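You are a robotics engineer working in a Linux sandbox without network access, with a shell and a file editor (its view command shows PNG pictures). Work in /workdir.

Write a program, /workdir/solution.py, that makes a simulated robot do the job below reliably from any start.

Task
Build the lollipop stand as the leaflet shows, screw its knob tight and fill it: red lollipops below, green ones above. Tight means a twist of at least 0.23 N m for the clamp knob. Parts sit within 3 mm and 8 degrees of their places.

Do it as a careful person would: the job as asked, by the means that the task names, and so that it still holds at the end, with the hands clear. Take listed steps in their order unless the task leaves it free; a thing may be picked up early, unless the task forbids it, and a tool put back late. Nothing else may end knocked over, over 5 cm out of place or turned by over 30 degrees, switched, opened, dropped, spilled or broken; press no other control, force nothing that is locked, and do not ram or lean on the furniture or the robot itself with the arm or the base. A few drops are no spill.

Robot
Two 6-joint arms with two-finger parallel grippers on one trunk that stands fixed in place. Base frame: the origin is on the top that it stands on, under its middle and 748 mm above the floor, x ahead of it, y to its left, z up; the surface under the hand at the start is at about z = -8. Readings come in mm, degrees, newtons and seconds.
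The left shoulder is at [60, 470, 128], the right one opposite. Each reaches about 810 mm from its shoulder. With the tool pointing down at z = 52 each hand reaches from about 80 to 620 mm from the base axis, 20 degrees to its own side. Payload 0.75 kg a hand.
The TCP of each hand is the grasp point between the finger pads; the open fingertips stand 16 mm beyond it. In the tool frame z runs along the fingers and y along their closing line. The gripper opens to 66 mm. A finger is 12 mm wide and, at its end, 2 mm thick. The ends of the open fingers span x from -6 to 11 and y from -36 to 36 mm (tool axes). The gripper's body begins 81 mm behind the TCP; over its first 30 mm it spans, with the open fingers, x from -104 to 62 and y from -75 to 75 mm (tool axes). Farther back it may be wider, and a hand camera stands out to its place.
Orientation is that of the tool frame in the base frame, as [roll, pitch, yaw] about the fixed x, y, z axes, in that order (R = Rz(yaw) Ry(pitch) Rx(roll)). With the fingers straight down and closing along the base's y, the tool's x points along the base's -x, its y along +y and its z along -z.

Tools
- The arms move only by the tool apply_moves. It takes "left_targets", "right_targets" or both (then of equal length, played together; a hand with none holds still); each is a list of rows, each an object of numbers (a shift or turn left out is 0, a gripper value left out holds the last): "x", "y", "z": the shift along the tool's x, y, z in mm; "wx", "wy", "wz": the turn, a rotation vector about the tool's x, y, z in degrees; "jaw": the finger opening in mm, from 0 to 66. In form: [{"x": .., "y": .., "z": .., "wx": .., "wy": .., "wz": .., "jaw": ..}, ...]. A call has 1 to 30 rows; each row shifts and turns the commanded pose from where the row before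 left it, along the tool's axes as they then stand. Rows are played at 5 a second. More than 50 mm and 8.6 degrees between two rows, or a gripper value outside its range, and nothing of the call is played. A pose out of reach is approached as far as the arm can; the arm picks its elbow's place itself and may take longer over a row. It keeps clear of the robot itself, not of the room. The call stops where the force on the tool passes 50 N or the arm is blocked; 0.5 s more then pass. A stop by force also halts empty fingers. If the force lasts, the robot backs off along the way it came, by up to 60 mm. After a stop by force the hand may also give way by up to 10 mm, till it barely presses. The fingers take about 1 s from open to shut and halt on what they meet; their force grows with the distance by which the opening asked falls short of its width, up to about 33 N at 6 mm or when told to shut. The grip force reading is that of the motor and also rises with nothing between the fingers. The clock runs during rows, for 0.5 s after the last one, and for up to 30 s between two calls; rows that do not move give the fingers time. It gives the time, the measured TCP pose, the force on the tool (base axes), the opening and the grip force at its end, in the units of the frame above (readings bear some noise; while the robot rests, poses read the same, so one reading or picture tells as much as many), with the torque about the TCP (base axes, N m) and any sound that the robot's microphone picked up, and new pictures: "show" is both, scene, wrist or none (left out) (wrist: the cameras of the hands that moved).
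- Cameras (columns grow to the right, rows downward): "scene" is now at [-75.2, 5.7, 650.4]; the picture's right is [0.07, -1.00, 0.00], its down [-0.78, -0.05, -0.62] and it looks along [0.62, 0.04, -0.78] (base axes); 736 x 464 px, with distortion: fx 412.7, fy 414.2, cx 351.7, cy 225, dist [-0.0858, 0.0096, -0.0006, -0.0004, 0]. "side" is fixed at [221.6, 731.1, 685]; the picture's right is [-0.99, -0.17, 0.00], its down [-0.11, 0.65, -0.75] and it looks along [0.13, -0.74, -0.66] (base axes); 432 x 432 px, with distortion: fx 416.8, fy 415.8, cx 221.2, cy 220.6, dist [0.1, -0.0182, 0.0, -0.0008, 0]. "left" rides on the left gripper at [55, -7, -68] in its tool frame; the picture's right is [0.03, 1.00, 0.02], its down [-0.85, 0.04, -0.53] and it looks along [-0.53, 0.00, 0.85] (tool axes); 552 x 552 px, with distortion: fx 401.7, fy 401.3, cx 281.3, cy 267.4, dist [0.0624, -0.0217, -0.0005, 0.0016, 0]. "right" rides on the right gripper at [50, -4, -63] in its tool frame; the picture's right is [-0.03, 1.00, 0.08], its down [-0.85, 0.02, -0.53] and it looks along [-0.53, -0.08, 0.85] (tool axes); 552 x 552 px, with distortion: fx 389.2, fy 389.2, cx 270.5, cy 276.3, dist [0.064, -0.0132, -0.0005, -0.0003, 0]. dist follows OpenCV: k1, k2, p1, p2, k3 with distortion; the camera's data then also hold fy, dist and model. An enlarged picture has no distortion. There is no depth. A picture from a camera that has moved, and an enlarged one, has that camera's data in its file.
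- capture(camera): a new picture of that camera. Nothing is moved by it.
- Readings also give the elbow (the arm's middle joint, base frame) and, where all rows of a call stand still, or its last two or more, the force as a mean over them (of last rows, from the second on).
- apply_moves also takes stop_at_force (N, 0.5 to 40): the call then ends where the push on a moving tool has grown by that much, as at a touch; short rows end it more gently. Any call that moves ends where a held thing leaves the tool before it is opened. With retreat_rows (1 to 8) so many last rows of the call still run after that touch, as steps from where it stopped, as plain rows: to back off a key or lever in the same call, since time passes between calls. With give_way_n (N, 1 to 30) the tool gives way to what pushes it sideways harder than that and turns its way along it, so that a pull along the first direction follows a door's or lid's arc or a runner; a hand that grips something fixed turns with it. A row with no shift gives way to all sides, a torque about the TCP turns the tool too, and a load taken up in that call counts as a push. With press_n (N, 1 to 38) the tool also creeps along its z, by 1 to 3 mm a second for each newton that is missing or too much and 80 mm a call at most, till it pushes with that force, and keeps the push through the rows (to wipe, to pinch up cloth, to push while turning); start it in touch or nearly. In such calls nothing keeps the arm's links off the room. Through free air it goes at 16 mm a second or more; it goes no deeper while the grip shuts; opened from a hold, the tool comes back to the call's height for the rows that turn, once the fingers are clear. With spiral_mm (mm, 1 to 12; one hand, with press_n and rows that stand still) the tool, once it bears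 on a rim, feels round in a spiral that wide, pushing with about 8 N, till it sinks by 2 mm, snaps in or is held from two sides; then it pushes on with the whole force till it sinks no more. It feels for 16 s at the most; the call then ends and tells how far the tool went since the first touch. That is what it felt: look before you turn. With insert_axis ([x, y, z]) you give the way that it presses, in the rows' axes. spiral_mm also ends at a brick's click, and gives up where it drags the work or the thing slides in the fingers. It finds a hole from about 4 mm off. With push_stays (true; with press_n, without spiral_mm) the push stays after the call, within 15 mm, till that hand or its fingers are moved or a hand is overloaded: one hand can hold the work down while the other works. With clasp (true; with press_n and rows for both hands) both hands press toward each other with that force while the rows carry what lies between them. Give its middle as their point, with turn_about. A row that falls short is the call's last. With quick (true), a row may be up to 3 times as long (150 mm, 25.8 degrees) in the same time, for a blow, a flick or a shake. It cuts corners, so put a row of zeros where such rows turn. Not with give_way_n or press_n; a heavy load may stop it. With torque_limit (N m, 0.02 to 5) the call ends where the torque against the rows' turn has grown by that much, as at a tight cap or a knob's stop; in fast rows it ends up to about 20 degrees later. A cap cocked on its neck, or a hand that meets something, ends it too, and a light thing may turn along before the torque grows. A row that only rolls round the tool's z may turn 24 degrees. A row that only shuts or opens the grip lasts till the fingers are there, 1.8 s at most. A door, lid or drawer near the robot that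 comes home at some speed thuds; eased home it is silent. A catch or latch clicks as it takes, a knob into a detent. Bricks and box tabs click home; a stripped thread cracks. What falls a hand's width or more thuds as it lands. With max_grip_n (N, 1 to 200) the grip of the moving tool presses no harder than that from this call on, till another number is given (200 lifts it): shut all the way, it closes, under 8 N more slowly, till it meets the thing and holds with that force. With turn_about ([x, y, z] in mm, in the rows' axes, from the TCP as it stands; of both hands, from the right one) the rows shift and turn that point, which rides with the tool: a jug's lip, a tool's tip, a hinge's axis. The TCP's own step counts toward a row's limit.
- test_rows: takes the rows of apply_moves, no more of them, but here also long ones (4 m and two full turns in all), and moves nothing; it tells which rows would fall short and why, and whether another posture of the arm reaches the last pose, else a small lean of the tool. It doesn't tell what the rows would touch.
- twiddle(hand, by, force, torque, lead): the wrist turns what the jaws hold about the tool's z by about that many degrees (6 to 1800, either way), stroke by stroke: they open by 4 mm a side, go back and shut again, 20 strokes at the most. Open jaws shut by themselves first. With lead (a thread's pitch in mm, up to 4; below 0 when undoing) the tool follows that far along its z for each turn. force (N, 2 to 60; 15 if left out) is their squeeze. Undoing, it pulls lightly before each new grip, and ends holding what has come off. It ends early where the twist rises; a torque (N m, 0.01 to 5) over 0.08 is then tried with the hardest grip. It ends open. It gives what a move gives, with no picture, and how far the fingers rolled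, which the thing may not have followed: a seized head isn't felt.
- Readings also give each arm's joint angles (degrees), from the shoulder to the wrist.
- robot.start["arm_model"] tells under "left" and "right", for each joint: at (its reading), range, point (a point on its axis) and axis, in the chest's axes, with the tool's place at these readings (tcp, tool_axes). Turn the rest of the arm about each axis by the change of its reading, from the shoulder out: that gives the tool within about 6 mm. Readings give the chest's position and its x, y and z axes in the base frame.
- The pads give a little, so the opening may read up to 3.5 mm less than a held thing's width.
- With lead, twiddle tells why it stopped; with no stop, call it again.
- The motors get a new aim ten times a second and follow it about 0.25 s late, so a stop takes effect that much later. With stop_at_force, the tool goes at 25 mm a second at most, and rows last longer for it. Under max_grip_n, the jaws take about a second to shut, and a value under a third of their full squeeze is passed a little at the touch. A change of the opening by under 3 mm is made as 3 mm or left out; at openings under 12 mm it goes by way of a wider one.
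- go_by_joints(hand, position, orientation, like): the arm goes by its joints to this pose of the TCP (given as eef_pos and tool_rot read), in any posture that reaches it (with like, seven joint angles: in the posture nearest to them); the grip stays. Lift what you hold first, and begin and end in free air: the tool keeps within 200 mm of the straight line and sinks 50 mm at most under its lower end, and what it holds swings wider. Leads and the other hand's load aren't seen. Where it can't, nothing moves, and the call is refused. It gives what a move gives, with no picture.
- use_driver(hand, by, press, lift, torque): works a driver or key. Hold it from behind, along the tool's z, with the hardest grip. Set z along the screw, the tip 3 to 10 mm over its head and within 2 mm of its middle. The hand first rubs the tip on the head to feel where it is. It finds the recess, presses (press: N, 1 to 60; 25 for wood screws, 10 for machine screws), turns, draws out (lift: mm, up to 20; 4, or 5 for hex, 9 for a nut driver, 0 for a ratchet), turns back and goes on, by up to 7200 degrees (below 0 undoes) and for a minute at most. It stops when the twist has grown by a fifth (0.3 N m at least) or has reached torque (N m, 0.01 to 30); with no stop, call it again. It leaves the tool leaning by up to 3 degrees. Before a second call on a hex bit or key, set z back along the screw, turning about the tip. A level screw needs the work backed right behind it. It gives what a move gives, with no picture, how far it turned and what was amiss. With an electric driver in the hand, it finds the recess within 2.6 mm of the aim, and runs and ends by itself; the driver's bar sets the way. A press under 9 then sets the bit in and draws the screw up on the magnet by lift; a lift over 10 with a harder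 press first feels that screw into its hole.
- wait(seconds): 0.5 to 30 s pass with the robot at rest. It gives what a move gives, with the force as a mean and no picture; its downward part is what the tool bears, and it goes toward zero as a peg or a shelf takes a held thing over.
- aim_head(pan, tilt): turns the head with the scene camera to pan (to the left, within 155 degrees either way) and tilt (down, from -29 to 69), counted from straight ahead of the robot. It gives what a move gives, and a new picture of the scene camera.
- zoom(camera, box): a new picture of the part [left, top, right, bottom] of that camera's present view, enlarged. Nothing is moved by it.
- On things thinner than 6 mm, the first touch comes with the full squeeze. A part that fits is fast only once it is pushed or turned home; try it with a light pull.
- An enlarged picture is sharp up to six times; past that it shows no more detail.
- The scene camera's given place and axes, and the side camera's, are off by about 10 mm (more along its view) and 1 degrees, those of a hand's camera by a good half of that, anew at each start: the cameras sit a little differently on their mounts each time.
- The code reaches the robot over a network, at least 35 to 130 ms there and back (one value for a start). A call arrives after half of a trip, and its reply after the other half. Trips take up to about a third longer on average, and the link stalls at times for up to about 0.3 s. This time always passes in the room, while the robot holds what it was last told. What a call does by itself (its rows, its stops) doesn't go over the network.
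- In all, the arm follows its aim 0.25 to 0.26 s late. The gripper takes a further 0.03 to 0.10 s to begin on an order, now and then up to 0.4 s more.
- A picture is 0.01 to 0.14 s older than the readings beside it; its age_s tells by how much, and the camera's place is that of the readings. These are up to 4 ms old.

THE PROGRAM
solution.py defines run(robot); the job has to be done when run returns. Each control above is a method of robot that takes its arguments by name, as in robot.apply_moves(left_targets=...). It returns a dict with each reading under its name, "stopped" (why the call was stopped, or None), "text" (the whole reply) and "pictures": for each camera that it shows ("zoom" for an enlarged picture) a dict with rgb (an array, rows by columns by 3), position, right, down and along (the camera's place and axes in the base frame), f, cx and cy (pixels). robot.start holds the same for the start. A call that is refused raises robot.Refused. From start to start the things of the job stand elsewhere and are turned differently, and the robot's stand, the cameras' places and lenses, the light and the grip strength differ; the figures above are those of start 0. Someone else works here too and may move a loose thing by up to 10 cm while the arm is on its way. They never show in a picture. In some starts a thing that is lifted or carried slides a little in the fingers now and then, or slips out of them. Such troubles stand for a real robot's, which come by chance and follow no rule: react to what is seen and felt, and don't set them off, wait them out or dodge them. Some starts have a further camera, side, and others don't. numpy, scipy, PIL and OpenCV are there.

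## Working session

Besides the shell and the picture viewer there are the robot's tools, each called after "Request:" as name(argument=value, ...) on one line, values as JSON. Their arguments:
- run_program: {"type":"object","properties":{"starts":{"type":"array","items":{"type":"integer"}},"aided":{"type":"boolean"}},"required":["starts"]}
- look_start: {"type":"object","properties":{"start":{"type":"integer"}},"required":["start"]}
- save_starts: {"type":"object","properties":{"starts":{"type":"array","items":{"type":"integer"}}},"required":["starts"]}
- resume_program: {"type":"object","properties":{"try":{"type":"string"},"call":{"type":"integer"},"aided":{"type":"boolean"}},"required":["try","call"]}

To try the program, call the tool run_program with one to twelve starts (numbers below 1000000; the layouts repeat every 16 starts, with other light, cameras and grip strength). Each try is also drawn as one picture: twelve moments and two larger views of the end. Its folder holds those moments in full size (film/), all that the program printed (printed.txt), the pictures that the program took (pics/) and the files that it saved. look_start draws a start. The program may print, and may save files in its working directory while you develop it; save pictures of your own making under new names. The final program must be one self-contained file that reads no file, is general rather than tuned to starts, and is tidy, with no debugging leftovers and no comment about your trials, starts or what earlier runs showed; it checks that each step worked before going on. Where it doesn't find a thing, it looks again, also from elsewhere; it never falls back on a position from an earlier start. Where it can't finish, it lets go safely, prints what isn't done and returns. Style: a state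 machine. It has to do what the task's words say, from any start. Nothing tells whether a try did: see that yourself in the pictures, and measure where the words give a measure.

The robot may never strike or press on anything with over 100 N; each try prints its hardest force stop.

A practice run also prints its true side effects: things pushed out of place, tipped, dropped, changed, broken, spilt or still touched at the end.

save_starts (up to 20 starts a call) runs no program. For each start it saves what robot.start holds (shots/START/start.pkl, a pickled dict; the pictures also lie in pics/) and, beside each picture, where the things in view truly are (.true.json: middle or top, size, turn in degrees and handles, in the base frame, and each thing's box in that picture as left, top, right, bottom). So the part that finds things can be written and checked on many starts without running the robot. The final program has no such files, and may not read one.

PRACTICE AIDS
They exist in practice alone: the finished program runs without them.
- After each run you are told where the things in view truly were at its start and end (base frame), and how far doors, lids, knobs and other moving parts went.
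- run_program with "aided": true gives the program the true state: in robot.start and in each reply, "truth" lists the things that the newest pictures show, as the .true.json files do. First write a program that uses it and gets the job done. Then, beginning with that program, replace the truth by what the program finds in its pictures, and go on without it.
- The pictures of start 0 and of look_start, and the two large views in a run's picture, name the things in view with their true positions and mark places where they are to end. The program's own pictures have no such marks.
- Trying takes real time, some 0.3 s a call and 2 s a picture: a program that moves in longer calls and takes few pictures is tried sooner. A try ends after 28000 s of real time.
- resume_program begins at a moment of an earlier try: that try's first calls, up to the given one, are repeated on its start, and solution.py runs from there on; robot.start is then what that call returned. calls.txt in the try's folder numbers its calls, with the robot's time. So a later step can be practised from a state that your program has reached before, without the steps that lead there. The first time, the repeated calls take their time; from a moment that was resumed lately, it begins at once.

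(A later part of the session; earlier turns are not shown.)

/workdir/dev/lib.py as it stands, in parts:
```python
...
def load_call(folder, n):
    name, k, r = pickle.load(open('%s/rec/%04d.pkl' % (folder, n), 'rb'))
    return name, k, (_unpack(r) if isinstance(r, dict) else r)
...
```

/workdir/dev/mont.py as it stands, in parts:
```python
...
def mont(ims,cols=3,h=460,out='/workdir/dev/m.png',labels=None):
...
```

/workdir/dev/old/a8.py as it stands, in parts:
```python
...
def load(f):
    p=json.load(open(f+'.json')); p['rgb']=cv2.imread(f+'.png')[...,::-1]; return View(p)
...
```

```bash
cd /workdir/dev; cat src/80_planner.py src/90_job.py
```

```text
# ---------------------------------------------------------------------------- planning

BACK = 55.0     # length of the straight way on which open fingers come and go
HOVER = 20.0    # how far over the post or socket a load is looked at

# Where on its axis a thing is gripped, how wide it is there, how far beyond the TCP that is, and
# the tool's headings and tilts to try, in degrees.  Only a kind's first grip serves for mounting.
Grip = namedtuple("Grip", "height width bite headings tilts")
GRIPS = {
    "large tier": [Grip(18, 30.2, 8, range(0, 90, 15), (35, 28, 42, 15, 0))],
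    "small tier": [Grip(18, 30.2, 7, (45, 30, 60, 0), (0, 15, 30, 42))],
    "sleeve": [Grip(27, 27.0, 5, [0], (0, 15, 30, 45, 60, 90))],
    "knob": [Grip(14, 29.6, 6, [0], (0, 15, 30, 45, 60, 90, 135))],
    **dict.fromkeys(LOLLIPOPS, [
        Grip(0, 2 * HEAD, 9, (0, 18, -18, 36, -36), (38, 28, 47, 15, 0, -15, -30, -45)),
        Grip(-30, 3.4, 11.5, [0], (0, -15, -30, 20)), Grip(-45, 3.4, 11.5, [0], (0, -25, 25))]),
}

# A grasp is an arm, the thing's pose in its tool frame, and the width between its fingers.
Grasp = namedtuple("Grasp", "arm hold width")
# A seat is a place in the frame of the part that bears it, and how deep a thing goes in there.
Seat = namedtuple("Seat", "bearer place depth")
# A site is a thing's pose, and the shifts that lead from it into free air.
Site = namedtuple("Site", "pose way seat", defaults=[None])
# A move takes or leaves a thing at a site.
Move = namedtuple("Move", "cost grasp site tool opening")


def grasps(thing, arms):
    """The ways to hold the thing, the likeliest first."""
    axes = shift(-thing.place) @ thing.pose
    if thing.kind in LOLLIPOPS:
        axes = turn(Z * math.atan2(thing.axis[1], thing.axis[0]))
    for grip in GRIPS[thing.kind]:
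        for tilt, heading, flip in itertools.product(grip.tilts, grip.headings, (0, math.pi)):
            tool = (shift(thing.outward(grip.height * Z)) @ axes @ turn(Z * heading * DEG)
                    @ turn(Y * (180 + tilt) * DEG) @ turn(Z * flip) @ shift(-grip.bite * Z))
            for arm in arms:
                yield Grasp(arm, inv(tool) @ thing.pose, grip.width * thing.scale)


def free_seats(kind, stand):
    """Where on the stand a thing of that kind belongs."""
    if kind in STACK:
        return [Seat(stand[0], STACK[kind] * Z, (POST - STACK[kind]) * stand[0].scale)]
    tier = next(part for part in stand if part.kind == BEARERS[kind])
    seats = [Seat(tier, place + (DISC + STICK) * Z, (SOCKET - DISC) * tier.scale)
             for place in SOCKETS[tier.kind]]
    return [seat for seat in seats
            if all(norm(part.place - seated(seat)[:3, 3]) > HEAD for part in stand)]


def seated(seat):
    return seat.bearer.pose @ shift(seat.place * seat.bearer.scale)


def cheapest(moves):
    return min(filter(None, moves), key=lambda move: move.cost, default=None)


def tightness(room, enough):
    return max(1 - room / enough, 0) ** 2


class Planner:
    """Finds how one thing can be taken, and how it can be brought to a seat or laid down."""

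    def __init__(self, rig, thing, seats=()):
        self.rig, self.thing = rig, thing
        self.others = rig.room[1:] + [other for other in rig.things if other is not thing]
        self.obstacles = {arm: Crowd(self.others + rig.other(arm).bodies(PARKED))
                          for arm in rig.arms}
        self.grasps = list(grasps(thing, rig.arms))
        self.goals = [Site(seated(seat), [(seat.depth + HOVER) * Z], seat) for seat in seats]
        self.mounts = {}

    def rate(self, grasp, site):
        """The move at the site with that grasp, or None if the arm cannot make it."""
        arm, tool, path = grasp.arm, site.pose @ inv(grasp.hold), []
        if tool[2, 2] > 0:
            return None
        for step in (0 * Z, -BACK * tool[:3, 2], *site.way, site.way[-1] / 2):
            path.append(arm.reach(shift(step) @ tool, 2 * DEG))
            if path[-1] is None or abs(path[-1] - path[0]).max() > 50 * DEG:
                return None
        strain = 0.7 * tightness(min(map(arm.leeway, path)), 14 * DEG)
        beneath, moves = Crowd([self.thing.at(site.pose), self.rig.table]), []
        for spare, cost in ((18, strain), (9, strain + 0.15)):
            hand = Crowd(arm.bodies(path[0], grasp.width + spare)[:4], -BACK * tool[:3, 2])
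            own = hand.gap(beneath, 3)
            room = hand.gap(self.obstacles[arm], 7) if own > 0.2 else 0
            if room > 0.2:
                cost += 0.4 * tightness(own, 3) + tightness(room, 7)
                moves.append(Move(cost, grasp, site, tool, grasp.width + spare))
            if room == 7:
                break
        if not moves:
            return None
        *limbs, upper_arm = arm.bodies(path[0], grasp.width)
        room = Crowd(limbs[:4]).gap(Crowd([upper_arm]), 7)
        for a, b in zip([0 * Z, *site.way], site.way):
            swept = Crowd([limb.at(shift(a) @ limb.pose) for limb in limbs], b - a)
            room = swept.gap(self.obstacles[arm], room)
        move = cheapest(moves)
        return move._replace(cost=move.cost + tightness(room, 7)) if room > 0.2 else None

    def best(self, grasp, sites):
        """The cheapest move at any of the sites, with the thing turned about its axis at will."""
        best, spins = None, range(0, 360, 90 if self.thing.kind in SOCKETS else 15)
        for spin, site in itertools.product(spins, sites):
            turned = site._replace(pose=site.pose @ turn(Z * spin * DEG))
            best = cheapest([best, self.rate(grasp, turned)])
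            if best and best.cost < 0.05:
                break
        return best

    def mount(self, number):
        """The move that brings the thing to a seat with the grasp of that number."""
        if number not in self.mounts:
            grasp = self.grasps[number]
            serves = grasp.width == self.grasps[0].width
            screws = self.thing.kind != "knob" or grasp.hold[2, 2] < -0.999
            self.mounts[number] = self.best(grasp, self.goals) if serves and screws else None
        return self.mounts[number]

    def options(self, site):
        """The moves that take the thing at the site, and the cheapest pair that mounts it."""
        takes, best, least = [], None, math.inf
        for number, grasp in enumerate(self.grasps):
            if take := self.best(grasp, [site]):
                takes.append(take)
                mount = take.cost < least and self.mount(number)
                if mount and take.cost + mount.cost < least:
                    best, least = (take, mount), take.cost + mount.cost
            if least < 0.25:
                break
        return sorted(takes, key=lambda take: take.cost - take.grasp.width / 80), best, least

    def way_out(self):
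        """Straight up, or first out from under whatever is not to be moved."""
        fixed = Crowd([other for other in self.others if other.kind not in LOLLIPOPS])
        for length, heading in itertools.product((0, 15, 30, 45, 60, 80), range(0, 360, 30)):
            aside = put(turn(Z * heading * DEG), length * X)
            raised = self.thing.at(shift(aside + 6 * Z) @ self.thing.pose)
            if Crowd([raised], 45 * Z).gap(fixed, 5) > (4 if length else 0.01):
                return [aside + Z, aside + 50 * Z] if length else [50 * Z]
        return [50 * Z]

    def spots(self, count=400):
        """Sites on the table with free room round them, first near its middle."""
        others, kind = Crowd(self.others), self.thing.kind
        tip = 81 if kind in LOLLIPOPS else 0 if self.thing.axis[2] > -0.5 else 90
        for ease in np.linspace(0, 1, count):
            place = [240, 0, 0] + RANDOM.uniform(-1, 1, 3) * (170, 200 + 200 * ease, 0)
            pose = turn(Z * RANDOM.uniform(0, 2 * math.pi)) @ turn(Y * tip * DEG)
            body = resting(self.thing.at(shift(place) @ pose), self.rig.level + 1.5)
            room = 55 - 35 * ease
            if Crowd([body], 200 * Z).gap(others, room) >= room:
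                yield Site(body.pose, [40 * Z])

    def lay(self, grasp):
        """A move that lays the thing down as it is held, or None."""
        moves = filter(None, (self.best(grasp, [site]) for site in self.spots()))
        return cheapest(itertools.islice(moves, 6))

    def plan(self):
        """A move that takes the thing and one that mounts it or lays it down better, or None."""
        takes, direct, cost = self.options(Site(self.thing.pose, self.way_out()))
        best, least, tried = direct, cost - 0.5, 0
        for site in self.spots():
            if not takes or least < takes[0].cost + 0.3 + 0.05 * tried:
                break
            for take in (takes[0], takes[RANDOM.integers(len(takes))]):
                if lay := self.best(take.grasp, [site]):
                    onward = min(self.options(site)[2], 3) if self.goals else 0
                    if take.cost + lay.cost + onward < least:
                        best, least = (take, lay), take.cost + lay.cost + onward
                    tried += 1
                    break
        trace("plan", self.thing.kind, "takes", len(takes), "direct", cost, "tried", tried, *([*[(m.grasp.arm.side, round(m.cost, 2), m.site.pose[:3, 3].round(), m.tool[:3, 2]) for m in best], "axis", best[0].grasp.hold[:3, 2], "width", best[0].grasp.width, "way", *best[0].site.way] if best else []))  # DEV
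        return best


# ------------------------------------------------------------------------ state machine

ORDER = ["foot", *STACK, *["red"] * 4, *["green"] * 4]      # the leaflet's steps
ROUNDS = 14     # rounds of looking and trying that one step may take
SQUEEZE = 12    # N for a lollipop, which a hard grip cracks
TWIST = 0.38    # N m for the knob, which is tight from 0.23 on


def lower_end(thing):
    return thing.outward(-STICK * Z) if thing.kind in LOLLIPOPS else thing.place


def off_seat(thing, seat):
    """How far the thing's lower end is from where it belongs."""
    return lower_end(thing) - lower_end(thing.at(seated(seat)))


def aligned(pose, seat, kind):
    """The thing's pose brought to the seat by the least turn."""
    goal = seated(seat)
    pose = turn(unit(np.cross(pose[:3, 2], goal[:3, 2])) * angle(pose[:3, 2], goal[:3, 2])) @ pose
    spin = turn_of(inv(goal) @ pose)[2]
    if kind in SOCKETS:
        spin = round(spin / (90 * DEG)) * 90 * DEG
    return goal @ turn(Z * spin)


class Job:
    """Each state is a method that does its step, checks it and returns the next state."""

    def __init__(self, robot):
        self.robot, self.rig = robot, Rig(robot)
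        self.survey = Survey(self.rig)
        self.calibrated = self.tight = False
        self.rounds = Counter()                 # for each step
        self.visits = Counter()                 # for each thing
        self.thing, self.seats = None, []       # what is being handled, and where it belongs
        self.take = self.leave = None           # the moves planned for it

    def run(self):
        state = self.calibrate
        state = getattr(self, getattr(self, "resume", "calibrate"))  # DEV
        while state:
            self.resume = state.__name__; trace("STATE", self.resume); snapshot(self); checkpoint(self)  # DEV
            try:
                state = state()
            except (Setback, self.robot.Refused) as trouble:
                print(f"Setback in {state.__name__}: {trouble}")
                trace("SETBACK", trouble)  # DEV
                state = self.recover if self.may_go_on() else self.give_up

    def missing(self):
        built = Counter(part.kind for part in self.survey.stand)
        return list((Counter(ORDER) - built).elements())

    def may_go_on(self):
        step = len(self.missing()), self.tight
        self.rounds[step] += 1
        return self.rounds[step] <= ROUNDS

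    # The states.

    def calibrate(self):
        rig = self.rig
        for arm in rig.arms:
            arm.anchor()
            raised = np.r_[arm.joints[0], PARKED[1:5], arm.joints[5]]
            arm.follow([arm.joints, raised], FAST)
            arm.follow([raised, PARKED], FAST)
        rig.things = [Body("headroom", np.eye(4))]
        calibration = Calibration(rig)
        calibration.find_marks()
        for arm in rig.arms:
            calibration.tour(arm)
        calibration.solve()
        rig.things = []
        self.survey.find_leaflet(calibration.album)
        self.calibrated = True
        return self.look

    def look(self):
        self.rig.park()
        self.survey.update()
        return self.choose if self.may_go_on() else self.give_up

    def choose(self):
        survey = self.survey
        if survey.built("knob") and not self.tight:
            return self.tighten
        if not self.missing():
            return self.finish
        kind = self.missing()[0]
        if not survey.loose(kind):
            return self.search
        self.thing = min(survey.loose(kind),
                         key=lambda thing: self.visits[thing] + len(survey.burdens(thing)))
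        self.seats = free_seats(kind, survey.stand) if survey.stand else []
        in_the_way = survey.burdens(self.thing) if survey.stand else []
        if kind == "large tier":
            in_the_way += survey.beneath(self.thing)
        if in_the_way := [thing for thing in in_the_way if self.visits[thing] < 2]:
            self.thing, self.seats = in_the_way[0], []
        return self.inspect

    def inspect(self):
        thing = self.thing
        self.visits[thing] += 1
        if not self.survey.inspect(thing):
            return self.look
        if thing.kind == "foot":
            self.survey.stand.append(thing)
            return self.choose
        plan = Planner(self.rig, thing, self.seats).plan()
        if plan is None:
            raise Setback(f"no hand can take the {thing.kind} where it lies")
        self.take, self.leave = plan
        return self.pick

    def pick(self):
        rig, thing, take = self.rig, self.thing, self.take
        arm, hold, width = take.grasp
        rig.travel(rig.other(arm), PARKED)
        arm.grip(take.opening)
        rig.travel(arm, arm.reach(take.tool @ shift(-BACK * Z)))
        picture = rig.picture(arm)
        found, share = fit(thing.at(take.site.pose), [picture], self.survey.around(thing),
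                           (1.5, 1.5, 0), 0)
        trace("pre-grasp", found.place - thing.place, share)  # DEV
        show("pregrasp", [picture], [found])  # DEV
        if share < 0.3:
            self.survey.forget(thing)
            raise Setback(f"the {thing.kind} is no longer where it was")
        arm.arrive(found.pose @ inv(hold), -take.tool[:3, 2], 1.0)
        arm.grip(0, max_grip_n=SQUEEZE if thing.kind in LOLLIPOPS else 200)
        trace("grip", arm.opening, width, arm.reply[arm.side + "_finger_force"])  # DEV
        if not width - 5 < arm.opening < width + 2.5:
            arm.grip(take.opening)
            raise Setback(f"the fingers did not close on the {thing.kind}")
        miss = (inv(arm.tool) @ found.pose @ inv(hold))[:3, 3]
        arm.load, arm.hold = thing, shift(miss * (1, 0, 1)) @ hold
        self.survey.forget(thing)
        gripped = arm.tool
        for step in take.site.way:
            arm.slide(shift(step) @ gripped)
        return self.aim if self.leave.site.seat else self.lay

    def lay(self):
        leave, arm = self.leave, self.arm
        tool = leave.site.pose @ inv(arm.hold)
        self.rig.travel(arm, arm.reach(shift(leave.site.way[-1]) @ leave.tool))
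        arm.settle(shift(10 * Z) @ tool)
        arm.slide(tool, GENTLE)
        self.let_go()
        return self.look

    def aim(self):
        """Holds the load over its seat, and measures from two sides how it sits in the fingers."""
        rig, arm, leave = self.rig, self.arm, self.leave
        rig.travel(arm, arm.reach(shift(leave.site.way[-1]) @ leave.tool))
        arm.hold = inv(arm.tool) @ self.measured(arm.carried()[0]).pose
        if norm(turn_of(self.seated_tool() @ inv(leave.tool))) < 7 * DEG:
            return self.insert
        rig.travel(rig.other(arm), PARKED)
        planner = Planner(rig, self.thing, self.seats)
        leave = planner.best(leave.grasp._replace(hold=arm.hold), planner.goals)
        if leave is None or self.thing.kind == "knob" or not self.may_go_on():
            raise Setback(f"the {self.thing.kind} has turned too far in the fingers")
        self.leave = leave
        return self.aim

    def insert(self):
        """Lowers the load to its seat, and checks that it is there before it is let go."""
        arm, seat = self.arm, self.leave.site.seat
        for _ in range(3):
            arm.arrive(shift((seat.depth + 5) * Z) @ self.seated_tool(), Z, 0.7)
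            held = arm.carried()[0]
            pictures = self.survey.on_stand(self.glance(), held)
            found, share = fit(held, pictures, self.survey.around(), 0.7, 0.5)
            trace("glance", found.place - held.place, turn_of(found.pose @ inv(held.pose)) / DEG, share, "off", off_seat(found, seat))  # DEV
            if share < 0.35:
                return self.again("has slid in the fingers")
            arm.hold = inv(arm.tool) @ found.pose
            if norm(off_seat(found, seat)[:2]) < 0.8:
                break
        tool = self.seated_tool()
        rest = THREAD * self.thing.scale if self.thing.kind == "knob" else 0
        for height in np.linspace(seat.depth, rest - 2, math.ceil(seat.depth / 10) + 1)[1:]:
            goal = shift(height * Z) @ tool
            arm.slide(goal, GENTLE)
            trace("down", height, arm.tool[:3, 3] - goal[:3, 3], turn_of(arm.tool @ inv(tool)) / DEG, arm.reply[arm.side + "_force"], arm.opening)  # DEV
            if not self.work_in(goal, 3.5 + max(rest - height, 0)):
                break
        found = self.measured(arm.carried()[0])
        arm.hold = inv(arm.tool) @ found.pose
        miss = off_seat(found, seat)
        trace("seated", miss, found.axis)  # DEV
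        if norm(miss[:2]) > 4 or miss[2] > rest + 4:
            return self.again("did not go home")
        return self.tighten if self.thing.kind == "knob" else self.release

    def release(self):
        """Lets go of the load, and checks that it stays in its seat."""
        thing, seat = self.thing, self.leave.site.seat
        self.let_go()
        found = self.measured(thing)
        thing.pose = found.pose
        trace("mounted", off_seat(thing, seat), thing.axis)  # DEV
        if norm(off_seat(thing, seat)) > 4 or angle(thing.axis, Z) > 9 * DEG:
            raise Setback(f"the {thing.kind} does not sit in its place")
        if thing.kind in STACK:
            thing.pose = aligned(thing.pose, seat, thing.kind)
        self.survey.stand.append(thing)
        return self.look

    def tighten(self):
        arm = self.arm
        for k in range(5):
            z = arm.tool[2, 3]
            arm.note(self.robot.twiddle(hand=arm.side, by=360, force=15, torque=0.35, lead=1.5))
            arm.command = None
            print([l for l in arm.reply["text"].splitlines() if not l.startswith(("left_", "right_", "chest", "head"))], arm.reply["stopped"], arm.tool[2, 3] - z)
            self.glance()
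            print([(t["centre"], t["yaw"], t["tilt"]) for t in self.robot.last["truth"] if "knob" in t["name"] or "small" in t["name"]])

    def search(self):
        raise Setback("not found")

    def recover(self):
        return None

    def finish(self):
        print("The stand is built, tight and filled.")

    def give_up(self):
        print("Not done:", ", ".join(self.missing()))

    # What the states share.

    @property
    def arm(self):
        return self.leave.grasp.arm

    def seated_tool(self):
        """The tool's pose that brings the load to its seat, as it is held now."""
        hold = self.arm.hold
        return aligned(self.leave.tool @ hold, self.leave.site.seat, self.thing.kind) @ inv(hold)

    def scene(self):
        """The middle and the radius of a ball round the stand and a load over it."""
        foot = self.survey.stand[0]
        return foot.outward(105 * Z), 125 * foot.scale

    def glance(self):
        """Pictures of the stand by the head and by the free hand, from where that is."""
        return [self.rig.close_up(*self.scene(), arm) for arm in (None, self.rig.other(self.arm))]

    def measured(self, thing):
        """The thing at its seat or over it, fitted from two sides against the stand."""
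        survey, arm, leave, seat = self.survey, self.arm, self.leave, self.leave.site.seat
        mouth = lower_end(thing.at(seated(seat))) + (seat.depth + 2) * Z
        points = np.vstack([np.linspace(mouth, mouth + 36 * Z, 14),
                            mouth + 12 * np.array([X, Y, -X, -Y]), landmarks(seat.bearer, 6)])
        ghosts = arm.bodies(arm.reach(leave.tool))[2:]
        ghosts += arm.bodies(arm.reach(leave.tool @ shift(-BACK * Z)))[2:]
        pictures = survey.views(self.rig.other(arm), points, self.glance(), self.scene(),
                                (12, 45), ghosts)
        pictures = survey.on_stand(pictures, thing)
        found, share = survey.refit(thing, pictures)
        trace("measured", found.place - thing.place, turn_of(found.pose @ inv(thing.pose)) / DEG if thing.kind not in LOLLIPOPS else found.axis, len(pictures), share)  # DEV
        show("measured", pictures, [found, *survey.stand])  # DEV
        if share < 0.33:
            survey.forget(thing)
            raise Setback(f"the {thing.kind} is not to be seen at its seat")
        return found

    def work_in(self, goal, lag):
        """Where the load has stuck on its way down, stirs it lightly.  Tells whether it went."""
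        arm = self.arm
        for radius in (1.5, 2.5):
            if arm.tool[2, 3] - goal[2, 3] < lag:
                break
            twist = 3 * radius * DEG if self.thing.kind in SOCKETS else 0
            load = goal @ arm.hold
            poses = [nudged(load, np.r_[radius * math.cos(phase), radius * math.sin(phase), 0,
                                        0, 0, twist * math.sin(phase)]) @ inv(arm.hold)
                     for phase in np.arange(0, 361, 45) * DEG]
            path = [arm.reach(pose, -3 * DEG) for pose in (goal, *poses, goal)]
            arm.follow([joints for joints in path if joints is not None], GENTLE)
            trace("stirred", radius, arm.tool[:3, 3] - goal[:3, 3])  # DEV
        return arm.tool[2, 3] - goal[2, 3] < lag

    def again(self, why):
        """Lifts the load off its seat for another try."""
        print(f"The {self.thing.kind} {why}.")
        seat = self.leave.site.seat
        rise = seat.depth + HOVER - off_seat(self.arm.carried()[0], seat)[2]
        self.arm.slide(shift(rise * Z) @ self.arm.tool)
        return self.aim if self.may_go_on() else self.give_up

    def let_go(self):
        arm = self.arm
        arm.load.pose = arm.carried()[0].pose
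        self.rig.things.append(arm.load)
        arm.load = None
        arm.grip(self.leave.opening)
        self.rig.withdraw(arm)


def run(robot):
    robot = Recorder(robot)  # DEV
    Job(robot).run()
```

```bash
cd /workdir/dev; cat build.py res.sh devtools.py ed.py mont.py tr.py; ls; ls ../runs
```

```text
"""build.py final | dev [experiment.py] [resume FOLDER N]"""
import glob,sys,re
src=''.join(open(f).read() for f in sorted(glob.glob('/workdir/dev/src/*.py')))
a=sys.argv[1:]
if a[0]=='final':
    out=''.join(l for l in src.splitlines(True) if '# DEV' not in l).rstrip()+'\n'
else:
    out=src+'\n\n'+open('/workdir/dev/devtools.py').read()
    open('/workdir/dev/lib.py','w').write(out)
    if a[0]=='lib': sys.exit()
    for x in a[1:]:
        if x.endswith('.py'): out+=open('/workdir/dev/'+x).read()
        else: out+='\n'+x+'\n'
compile(out,'solution.py','exec')
open('/workdir/solution.py','w').write(out)
print(len(out.splitlines()),'lines')
#!/bin/bash
# res.sh FOLDER N [code]
cd /workdir/dev; python3 build.py dev "def run(robot):
    job = resume(robot, '$1', $2)
    $3
    job.run()"
# ---- development aids (never part of the final program)
import os, pickle, time, sys, traceback
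np.set_printoptions(precision=2, suppress=True, linewidth=220)
cv2.setNumThreads(1)
_REC = None
def trace(*a):
    s = ' '.join(('%.2f' % x) if isinstance(x, (float, np.floating)) else str(x) for x in a).replace('np.float64', '').replace('np.int64', '')
    if _REC is None or _REC.robot is None: print('[%s]' % (_REC.n if _REC else ''), s)
    else:
        with open('trace.txt', 'a') as f: f.write('[%d t%.0f c%.0f] %s\n' % (_REC.n, _REC.t, time.process_time(), s))
def _pack(r):
    r = dict(r); r['pictures'] = {k: dict(p, rgb=cv2.imencode('.png', np.ascontiguousarray(p['rgb']), [cv2.IMWRITE_PNG_COMPRESSION, 1])[1]) for k, p in (r.get('pictures') or {}).items()}
    return r
def _unpack(r):
    r = dict(r); r['pictures'] = {k: dict(p, rgb=cv2.imdecode(p['rgb'], 1)) for k, p in r['pictures'].items()}
    return r
def load_call(folder, n):
    name, k, r = pickle.load(open('%s/rec/%04d.pkl' % (folder, n), 'rb'))
    return name, k, (_unpack(r) if isinstance(r, dict) else r)
class EndOfRecord(BaseException): pass
class Recorder:
    """Records every call of the real robot, or replays a record (robot=None)."""
    def __init__(s, robot, folder='.', n=0):
        global _REC
        _REC = s; s.robot, s.folder, s.n, s.t = robot, folder, n, 0
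        if robot is None:
            s.Refused = type('Refused', (Exception,), {}); s.start = load_call(folder, n)[2]
        else:
            os.makedirs('rec', exist_ok=True); s.Refused = robot.Refused; s.start = robot.start; s._save('start', {}, robot.start)
        s.last = s.start
    def _save(s, name, k, r):
        pickle.dump((name, k, _pack(r) if isinstance(r, dict) else r), open('rec/%04d.pkl' % s.n, 'wb'))
    def __reduce__(s): return (int, ())
    def __getattr__(s, name):
        def call(**k):
            s.n += 1
            if s.robot is None:
                if not os.path.exists('%s/rec/%04d.pkl' % (s.folder, s.n)): raise EndOfRecord()
                nm, k0, r = load_call(s.folder, s.n)
                if nm != name: raise EndOfRecord('diverged at %d: %s for %s' % (s.n, name, nm))
                if isinstance(r, str): raise s.Refused(r)
            else:
                try: r = getattr(s.robot, name)(**k)
                except s.Refused as e:
                    s._save(name, k, str(e)); trace('REFUSED', name, e); raise
                s._save(name, k, r)
            s.t = r.get('t', s.t); s.last = r
            return r
        return call
class _P(pickle.Pickler):
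    def persistent_id(s, o):
        if isinstance(o, Recorder): return ('robot',)
        if isinstance(o, type) and globals().get(o.__name__) is o: return ('class', o.__name__)
        if isinstance(o, list):
            for k, v in SHAPES.items():
                if v is o: return ('shape', k)
        if o is RANDOM: return ('random',)
class _U(pickle.Unpickler):
    def persistent_load(s, p):
        return _REC if p[0] == 'robot' else RANDOM if p[0] == 'random' else SHAPES[p[1]] if p[0] == 'shape' else globals()[p[1]]
def snapshot(obj):
    if _REC is not None and _REC.robot is not None:
        _P(open('rec/state%04d.pkl' % _REC.n, 'wb')).dump((obj, RANDOM.bit_generator.state))
def restore(folder, n):
    obj, RANDOM.bit_generator.state = _U(open('%s/rec/state%04d.pkl' % (folder, n), 'rb')).load()
    return obj


NAMES={'large tier':'large tier','small tier':'small tier','spacer sleeve':'sleeve','clamp knob':'knob','lollipop stand foot':'foot','red lollipop':'red','green lollipop':'green','lollipop holder':'holder','leaflet':'leaflet'}
def truth_bodies(T, s=None):
    out=[]
    s = s or [t['size'][0] for t in T if t['name']=='large tier'][0]/150
    for t in T:
        k=NAMES[t['name']]; c=np.array([*t['centre'][:2],t['foot_top_z'][0]]); P=shift(c)@turn(Z*t['yaw']*DEG)
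        if k=='leaflet':
            w=t['size'][0]/420; P=P@turn(Z*90*DEG)
            if P[0,0]<0: P=P@turn(Z*np.pi)
            out.append(Body(k,P@shift(-X*96.5*w),w))
        elif k in('red','green'): out.append(Body(k,shift(t['centre'])@shift(Z*4),s))
        else: out.append(Body(k,P,s))
    return out


def overlay(p, bodies, crop=None, size=None, dots=True):
    im=np.ascontiguousarray(p.rgb[...,::-1]); k=1; o=np.zeros(2)
    if crop is not None:
        c,r=crop; u=p.pixels(np.asarray(c,float)); w=r*p.focal[0]/max(put(inv(p.pose),np.asarray(c,float))[2],1); k=size/2/w; o=u-w
        im=cv2.warpAffine(im,np.array([[k,0,-k*o[0]],[0,k,-k*o[1]]]),(size,size),flags=cv2.INTER_CUBIC)
    else: im=im.copy()
    C=Crowd(bodies)
    for b in bodies if dots else []:
        for s in b.solids:
            if not s.colour: continue
            P=b.outward(s.outline(b.inward(p.eye))[0]); P=P[~C.hides(p.eye,P)]
            for u in (p.pixels(P)-o)*k:
                if abs(u).max()<3000: cv2.circle(im,tuple(np.round(u*8).astype(int)),7,(255,255,0) if s.colour!='blue' else (0,255,255),-1,cv2.LINE_AA,3)
    return im


VERBOSE=False
def show(name, pictures, bodies, ball=None):
    if _REC is None or not pictures: return
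    c, r = ball or extent(joined(bodies)); r += 12
    ims = [overlay(p, bodies, (c, r), 520) for p in pictures]
    d = 'dbg' if _REC.robot is not None else '/workdir/dev/dbg'
    os.makedirs(d, exist_ok=True)
    im = np.hstack(ims); cv2.putText(im, '%d %s' % (_REC.n, name), (5, 18), 0, 0.6, (255, 0, 255), 2)
    cv2.imwrite('%s/%04d_%s.jpg' % (d, _REC.n, name), im, [cv2.IMWRITE_JPEG_QUALITY, 92])
def checkpoint(job): pass
def resume(robot, folder, n):
    Recorder(robot, n=n); job = restore('/workdir/runs/' + folder, n)
    for a in job.rig.arms:
        if 'left_eef_pos' in robot.start: a.note(robot.start)
    return job
import glob
def sub(a,b,n=1):
    hits=[f for f in sorted(glob.glob('/workdir/dev/src/*.py')) if a in open(f).read()]
    c=sum(open(f).read().count(a) for f in hits)
    assert c==n or (n is None and c),'%d hits for: %s'%(c,a[:90])
    for f in hits: s=open(f).read(); open(f,'w').write(s.replace(a,b))
def between(a,z,b):
    """replaces from a up to (not including) z"""
    hits=[f for f in sorted(glob.glob('/workdir/dev/src/*.py')) if a in open(f).read()]
    assert len(hits)==1 and open(hits[0]).read().count(a)==1,'hits %s for: %s'%(hits,a[:90])
    s=open(hits[0]).read(); i=s.index(a); j=s.index(z,i+len(a)) if z else len(s); open(hits[0],'w').write(s[:i]+b+s[j:])
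import cv2,numpy as np,sys
def mont(ims,cols=3,h=460,out='/workdir/dev/m.png',labels=None):
    ims=[cv2.imread(x) if isinstance(x,str) else x for x in ims]
    ims=[cv2.resize(i,(int(i.shape[1]*h/i.shape[0]),h),interpolation=cv2.INTER_AREA) for i in ims]
    if labels:
        for i,l in zip(ims,labels):
            cv2.putText(i,str(l),(3,14),0,0.45,(0,0,0),3);cv2.putText(i,str(l),(3,14),0,0.45,(255,255,255),1)
    rows=[np.hstack(ims[i:i+cols]) for i in range(0,len(ims),cols)]
    W=max(r.shape[1] for r in rows)
    cv2.imwrite(out,np.vstack([np.pad(r,((0,0),(0,W-r.shape[1]),(0,0))) for r in rows]))
if __name__=='__main__':
    mont(sys.argv[3:],int(sys.argv[1]),int(sys.argv[2]),'/workdir/dev/m.png',[a.split('/')[-1] for a in sys.argv[3:]])
"""tr.py FOLDER LO HI name..."""
import pickle,sys,os
f='/workdir/runs/'+sys.argv[1]; last=None
for n in range(int(sys.argv[2]),int(sys.argv[3])+1):
    p='%s/rec/%04d.pkl'%(f,n)
    if not os.path.exists(p): continue
    nm,k,r=pickle.load(open(p,'rb'))
    T=r.get('truth') if isinstance(r,dict) else None
    if not T or nm not in('zoom','capture'): continue
    T=T['things'] if isinstance(T,dict) else T
    s=' | '.join('%s %s y%s t%s'%(t['name'].split()[-1 if 'lolli' not in t['name'][3:] and 'tier' not in t['name'] else 0],t['centre'],t['yaw'],t.get('tilt')) for t in sorted(T,key=lambda t:t['name']) if any(a in t['name'] for a in sys.argv[4:]))
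    if s and s!=last: print(n,s)
    last=s
ba.pkl
build.py
cam.py
devtools.py
e1.py
ed.py
items.pkl
kin.py
lib.py
ls_truth.py
m.png
mont.py
moves.pkl
old
res.sh
src
t1.py
t10.py
t10b.py
t11.py
t12.py
t13.py
t14.py
t15.py
t16.py
t2.py
t3.py
t4.py
t5.py
t6.py
t7.py
t8.py
t9.py
t9b.py
tr.py
002_start1
003_start1
004_start1
005_start14
005_start3
005_start6
006_start1
007_start1
007_start4
008_start14
008_start3
008_start6
010_start0
011_start1
011_start11
011_start12
011_start2
011_start3
011_start4
011_start5
011_start7
011_start8
011_start9
012_start4
013_start4
014_start4
```

View /workdir/start0/pics/000_scene.png

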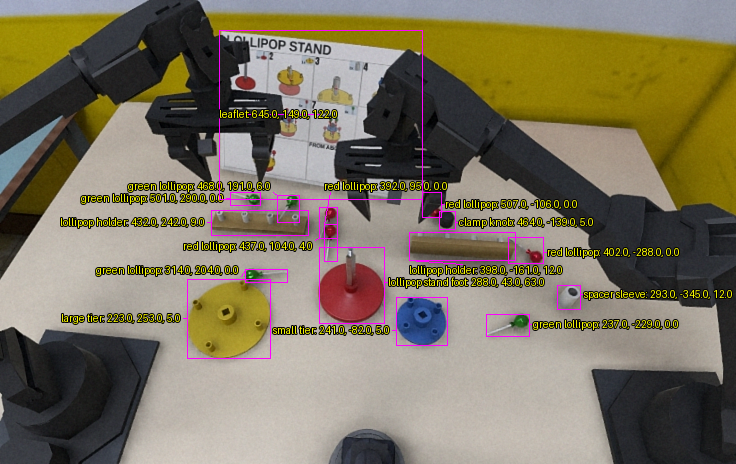

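```bash
cd /workdir/runs/014_start4; ls; ls dbg; cat printed.txt | cut -c1-700; cat trace.txt | cut -c1-200; tail -30 calls.txt | cut -c1-200
```

```text
calls.txt
dbg
film
film.png
pics
printed.txt
rec
solution.py
trace.txt
0293_pregrasp.jpg
0305_measured.jpg
0316_measured.jpg
['t: 561.6', 'fingers rolled: 360.0', 'strokes: 5'] None -7.17193596461334
[([285.0, 59.0, 120.0], 103.0, 0), ([285.0, 59.0, 153.0], 134.0, 0)]
['t: 628.0', 'stopped: the force on the tool changed by as much as was asked; the commanded pose is now the measured one', 'fingers rolled: 280.0', 'strokes: 3'] the force on the tool changed by as much as was asked; the commanded pose is now the measured one 30.34786159306475
[([279.0, 57.0, 120.0], 68.0, 0), ([279.0, 57.0, 152.0], -166.0, 0)]
['t: 633.3', 'fingers rolled: 0.0', 'strokes: 0', 'stopped: the jaws are shut, and hold nothing'] the jaws are shut, and hold nothing -0.5768759647070283
[([279.0, 57.0, 120.0], 68.0, 0), ([279.0, 57.0, 152.0], -166.0, 0)]
['t: 635.6', 'fingers rolled: 0.0', 'strokes: 0', 'stopped: the jaws are shut, and hold nothing'] the jaws are shut, and hold nothing 0.0
[([279.0, 57.0, 120.0], 68.0, 0), ([279.0, 57.0, 152.0], -166.0, 0)]
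['t: 637.9', 'fingers rolled: 0.0', 'strokes: 0', 'stopped: the jaws are shut, and hold nothing'] the jaws are shut, and hold nothing 0.0
[([279.0, 57.0, 120.0], 68.0, 0), ([279.0, 57.0, 152.0], -166.0, 0)]
[290 t0 c1] STATE pick
[293 t448 c1] pre-grasp [-0.22 -0.06  0.  ] 0.68
[295 t452 c1]   arrive [-0.85  1.4  -0.9 ] [ 0.24  0.36 -0.1 ]
[297 t456 c1]   arrive [ 0.44 -0.08  1.2 ] [-0.11 -0.2  -0.11]
[298 t457 c1] grip 29.70 30.40 33.00
[299 t459 c1] STATE aim
[303 t464 c1] view right 1 0.78
[305 t469 c2] stand [ 0.01 -0.    0.  ] 0.12 0.56
[305 t469 c2] measured [-0.08  1.58  1.23] [4.39 1.81 0.32] 2 0.58
[305 t469 c2] STATE insert
[307 t474 c2]   arrive [ 0.5  -0.15  0.19] [-0.16 -0.05 -0.21]
[309 t474 c2] stand [-0.01 -0.01  0.  ] 0.00 0.60
[309 t474 c2] glance [ 0.13  0.08 -0.12] [ 0.02  0.01 -0.  ] 0.38 off [ 0.65 -0.12 20.68]
[310 t477 c2] down 10.66 [-0.96 -0.35 -0.97] [-0.   -0.   -0.29] [-0.6, -0.4, 3.3] 29.70
[311 t478 c2] down 5.70 [-0.56 -0.25  2.88] [-0.05 -0.08  0.01] [-0.9, 1.8, 11.1] 29.70
[313 t478 c3] view right 1 0.64
[316 t487 c3] stand [-0.01 -0.03  0.  ] -0.34 0.55
[316 t487 c3] measured [-1.38 -0.1  -4.39] [-1.19 -3.9  -0.8 ] 3 0.48
[316 t487 c4] seated [-1.9  -0.34  4.19] [-0.07  0.02  1.  ]
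[316 t487 c4] STATE tighten
302 464.0 s zoom
303 464.1 s zoom
304 469.0 s apply_moves
305 469.1 s zoom
306 471.9 s apply_moves
307 474.0 s apply_moves
308 474.1 s zoom
309 474.2 s zoom
310 476.8 s apply_moves
311 478.4 s apply_moves
312 478.4 s zoom
313 478.5 s zoom
314 485.3 s apply_moves
315 486.7 s apply_moves
316 486.8 s zoom
317 561.6 s twiddle
318 561.7 s zoom
319 561.8 s zoom
320 628.0 s twiddle
321 628.0 s zoom
322 628.1 s zoom
323 633.3 s twiddle
324 633.4 s zoom
325 633.5 s zoom
326 635.6 s twiddle
327 635.6 s zoom
328 635.8 s zoom
329 637.9 s twiddle
330 637.9 s zoom
331 638.0 s zoom
```

View /workdir/runs/014_start4/dbg/0316_measured.jpg

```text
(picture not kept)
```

```bash
cd /workdir/runs/014_start4; ls pics | head -40; cd /workdir/dev; python3 - <<'E'
import pickle
for n in (311,317,320):
    nm,k,r=pickle.load(open('/workdir/runs/014_start4/rec/%04d.pkl'%n,'rb'))
    print(nm,str(k)[:200]); print(r['text']); print(r.keys())
nm,k,r=pickle.load(open('/workdir/runs/014_start4/rec/0316.pkl','rb'))
print(r['truth'])
E
```

```text
332_zoom.json
332_zoom.png
335_left.json
335_left.png
345_zoom.json
345_zoom.png
346_zoom.json
346_zoom.png
348_zoom.json
348_zoom.png
351_zoom.json
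351_zoom.png
352_zoom.json
352_zoom.png
356_zoom.json
356_zoom.png
357_zoom.json
357_zoom.png
360_zoom.json
360_zoom.png
363_zoom.json
363_zoom.png
364_zoom.json
364_zoom.png
367_zoom.json
367_zoom.png
368_zoom.json
368_zoom.png
370_zoom.json
370_zoom.png
371_zoom.json
371_zoom.png
373_zoom.json
373_zoom.png
374_zoom.json
374_zoom.png
376_zoom.json
376_zoom.png
377_zoom.json
377_zoom.png
apply_moves {'left_targets': [{'x': -0.9720011011596341, 'y': -0.27073618139553446, 'z': 1.6388029415541894, 'wx': -0.021690725709808813, 'wy': 0.036186982179123466, 'wz': -0.0008465875333821094}, {'x': -0.398399
t: 478.4
left_eef_pos: [286.1, 62.1, 161.0]
left_tool_rot: [-176.4, -2.0, -121.3]
left_force: [-0.9, 1.8, 11.1]
left_ft_torque: [-0.07, 0.18, -0.01]
left_grip_width: 29.7
left_finger_force: 32.8
left_joint angles: [61.0, 18.9, 0.0, 77.2, -0.1, 79.7, 119.7]
left_elbow: [134.1, 336.0, 393.0]
right_eef_pos: [240.0, -88.6, 226.5]
right_tool_rot: [-142.0, 21.4, -60.7]
right_force: [-0.4, -0.3, 4.3]
right_ft_torque: [-0.16, 0.18, -0.05]
right_grip_width: 48.7
right_finger_force: 0.1
right_joint angles: [69.7, -12.1, 0.0, 113.7, -17.1, 37.8, -32.6]
right_elbow: [58.1, -473.9, 434.0]
left joints allow a turn about the tool's z of: [290.0, -50.0]
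chest position: [0.1, -0.0, 128.0]
chest axes: [[1.0, 0.0, 0.0001], [0.0, 1.0, 0.0], [-0.0001, 0.0, 1.0]]
head pan, tilt: [0.1, 59.9]
dict_keys(['stopped', 'text', 't', 'left_eef_pos', 'left_tool_rot', 'left_force', 'left_ft_torque', 'left_grip_width', 'left_finger_force', 'left_joint angles', 'left_elbow', 'right_eef_pos', 'right_tool_rot', 'right_force', 'right_ft_torque', 'right_grip_width', 'right_finger_force', 'right_joint angles', 'right_elbow', "left joints allow a turn about the tool's z of", 'chest position', 'chest axes', 'head pan, tilt', 'truth', 'pictures'])
twiddle {'hand': 'left', 'by': 360, 'force': 15, 'torque': 0.35, 'lead': 1.5}
t: 561.6
left_eef_pos: [284.4, 59.2, 153.9]
left_tool_rot: [177.8, -0.7, 32.0]
left_force: [1.9, -4.8, 2.6]
left_mean force: [2.78, -5.3, 3.04]
left_ft_torque: [0.03, 0.13, 0.03]
left_grip_width: 65.9
left_finger_force: 0.0
left_joint angles: [61.7, 20.8, 0.0, 75.6, -0.9, 81.4, -86.3]
left_elbow: [136.9, 327.1, 387.2]
right_eef_pos: [153.9, -8.9, 248.8]
right_tool_rot: [118.5, -11.9, 123.2]
right_force: [1.5, -7.0, -0.8]
right_mean force: [0.77, -5.91, -1.16]
right_ft_torque: [-0.04, 0.1, -0.12]
right_grip_width: 48.7
right_finger_force: 0.0
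right_joint angles: [96.9, 0.7, 0.0, 105.8, -67.2, 53.7, -166.0]
right_elbow: [52.0, -407.0, 427.0]
chest position: [0.1, -0.0, 128.0]
chest axes: [[1.0, 0.0, 0.0], [0.0, 1.0, 0.0], [0.0, 0.0, 1.0]]
head pan, tilt: [0.1, 59.9]
fingers rolled: 360.0
strokes: 5
dict_keys(['stopped', 'text', 't', 'left_eef_pos', 'left_tool_rot', 'left_force', 'left_mean force', 'left_ft_torque', 'left_grip_width', 'left_finger_force', 'left_joint angles', 'left_elbow', 'right_eef_pos', 'right_tool_rot', 'right_force', 'right_mean force', 'right_ft_torque', 'right_grip_width', 'right_finger_force', 'right_joint angles', 'right_elbow', 'chest position', 'chest axes', 'head pan, tilt', 'fingers rolled', 'strokes', 'truth', 'pictures'])
twiddle {'hand': 'left', 'by': 360, 'force': 15, 'torque': 0.35, 'lead': 1.5}
t: 628.0
left_eef_pos: [284.3, 59.4, 184.3]
left_tool_rot: [179.0, -0.5, 52.7]
left_force: [-4.9, 7.2, -4.7]
left_ft_torque: [-0.21, -0.12, 0.01]
left_grip_width: 65.9
left_finger_force: 0.0
left_joint angles: [61.7, 21.5, 0.0, 68.8, -0.9, 89.0, -65.6]
left_elbow: [138.0, 324.1, 384.9]
right_eef_pos: [153.8, -8.9, 248.6]
right_tool_rot: [118.6, -11.9, 123.2]
right_force: [0.7, -1.2, -2.4]
right_ft_torque: [0.09, -0.04, 0.17]
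right_grip_width: 48.7
right_finger_force: 0.1
right_joint angles: [96.9, 0.7, 0.0, 105.8, -67.1, 53.7, -166.0]
right_elbow: [52.0, -407.0, 427.0]
chest position: [0.1, -0.0, 128.0]
chest axes: [[1.0, 0.0, 0.0], [0.0, 1.0, 0.0], [0.0, 0.0, 1.0]]
head pan, tilt: [0.1, 59.9]
stopped: the force on the tool changed by as much as was asked; the commanded pose is now the measured one
fingers rolled: 280.0
strokes: 3
dict_keys(['stopped', 'text', 't', 'left_eef_pos', 'left_tool_rot', 'left_force', 'left_ft_torque', 'left_grip_width', 'left_finger_force', 'left_joint angles', 'left_elbow', 'right_eef_pos', 'right_tool_rot', 'right_force', 'right_ft_torque', 'right_grip_width', 'right_finger_force', 'right_joint angles', 'right_elbow', 'chest position', 'chest axes', 'head pan, tilt', 'fingers rolled', 'strokes', 'truth', 'pictures'])
[{'name': 'large tier', 'centre': [285.0, 59.0, 51.0], 'size': [154.0, 154.0, 28.0], 'yaw': 12.0, 'tilt': 0, 'foot_top_z': [37.0, 65.0]}, {'name': 'small tier', 'centre': [285.0, 59.0, 120.0], 'size': [93.0, 93.0, 28.0], 'yaw': 103.0, 'tilt': 0, 'foot_top_z': [106.0, 134.0]}, {'name': 'spacer sleeve', 'centre': [285.0, 59.0, 86.0], 'size': [28.0, 26.0, 42.0], 'yaw': 87.0, 'tilt': 0, 'foot_top_z': [65.0, 106.0]}, {'name': 'red lollipop', 'centre': [477.0, 284.0, 6.0], 'size': [26.0, 24.0, 85.0], 'yaw': 153.0, 'tilt': 81, 'foot_top_z': [-16.0, 28.0]}, {'name': 'green lollipop', 'centre': [421.0, 144.0, 10.0], 'size': [26.0, 24.0, 85.0], 'yaw': 10.0, 'tilt': 90, 'foot_top_z': [-8.0, 27.0]}, {'name': 'green lollipop', 'centre': [328.0, 277.0, 6.0], 'size': [26.0, 24.0, 85.0], 'yaw': 33.0, 'tilt': 81, 'foot_top_z': [-16.0, 28.0]}, {'name': 'red lollipop', 'centre': [476.0, 335.0, 6.0], 'size': [26.0, 24.0, 85.0], 'yaw': 113.0, 'tilt': 81, 'foot_top_z': [-16.0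, 28.0]}, {'name': 'green lollipop', 'centre': [410.0, -13.0, 6.0], 'size': [26.0, 24.0, 85.0], 'yaw': 151.0, 'tilt': 81, 'foot_top_z': [-16.0, 28.0]}, {'name': 'red lollipop', 'centre': [473.0, -42.0, 6.0], 'size': [26.0, 24.0, 85.0], 'yaw': 133.0, 'tilt': 81, 'foot_top_z': [-16.0, 28.0]}, {'name': 'green lollipop', 'centre': [266.0, -251.0, 6.0], 'size': [26.0, 24.0, 85.0], 'yaw': -66.0, 'tilt': 81, 'foot_top_z': [-16.0, 28.0]}, {'name': 'red lollipop', 'centre': [459.0, -7.0, 6.0], 'size': [26.0, 24.0, 85.0], 'yaw': -171.0, 'tilt': 81, 'foot_top_z': [-16.0, 28.0]}, {'name': 'clamp knob', 'centre': [285.0, 60.0, 155.0], 'size': [32.0, 32.0, 28.0], 'yaw': 134.0, 'tilt': 5, 'foot_top_z': [140.0, 171.0]}, {'name': 'lollipop stand foot', 'centre': [285.0, 59.0, 74.0], 'size': [127.0, 127.0, 152.0], 'yaw': -79.0, 'tilt': 0, 'foot_top_z': [-2.0, 150.0]}, {'name': 'lollipop holder', 'centre': [417.0, 262.0, 19.0], 'size': [208.0, 44.0, 37.0], 'yaw': -77.0, 'tilt': 90, 'foot_top_z': [-2.0, 41.0]}, {'name': 'lollipop holder', 'centre': [375.0, -149.0, 16.0], 'size': [208.0, 44.0, 37.0], 'yaw': -92.0, 'tilt': 0, 'foot_top_z': [-2.0, 34.0]}, {'name': 'leaflet', 'centre': [634.0, -51.0, 140.0], 'size': [452.0, 207.0, 286.0], 'yaw': -83.0, 'tilt': 0, 'foot_top_z': [-2.0, 283.0]}]
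```

```bash
cd /workdir/dev; export OMP_NUM_THREADS=1; python3 build.py lib; cat > t17.py <<'E'
from lib import *
import lib
from mont import mont
ims=[]
for f,n in (('014_start4',305),('014_start4',316),('014_start4',322),('014_start4',321),('014_start4',293),('014_start4',319)):
    nm,k,r=load_call('/workdir/runs/'+f,n)
    p=list(r['pictures'].values())[0]; im=p['rgb'][...,::-1]
    print(nm,k,im.shape)
    ims.append((255*(im/255.)**0.55).astype(np.uint8))
mont(ims,3,600)
E
python3 t17.py
```

```text
zoom {'camera': 'right', 'box': [75, 0, 537, 387]} (552, 552, 3)
zoom {'camera': 'right', 'box': [0, 0, 435, 371]} (552, 552, 3)
zoom {'camera': 'right', 'box': [0, 0, 435, 371]} (552, 552, 3)
zoom {'camera': 'scene', 'box': [242, 111, 394, 262]} (461, 736, 3)
capture {'camera': 'left'} (552, 552, 3)
zoom {'camera': 'right', 'box': [0, 0, 435, 371]} (552, 552, 3)
```

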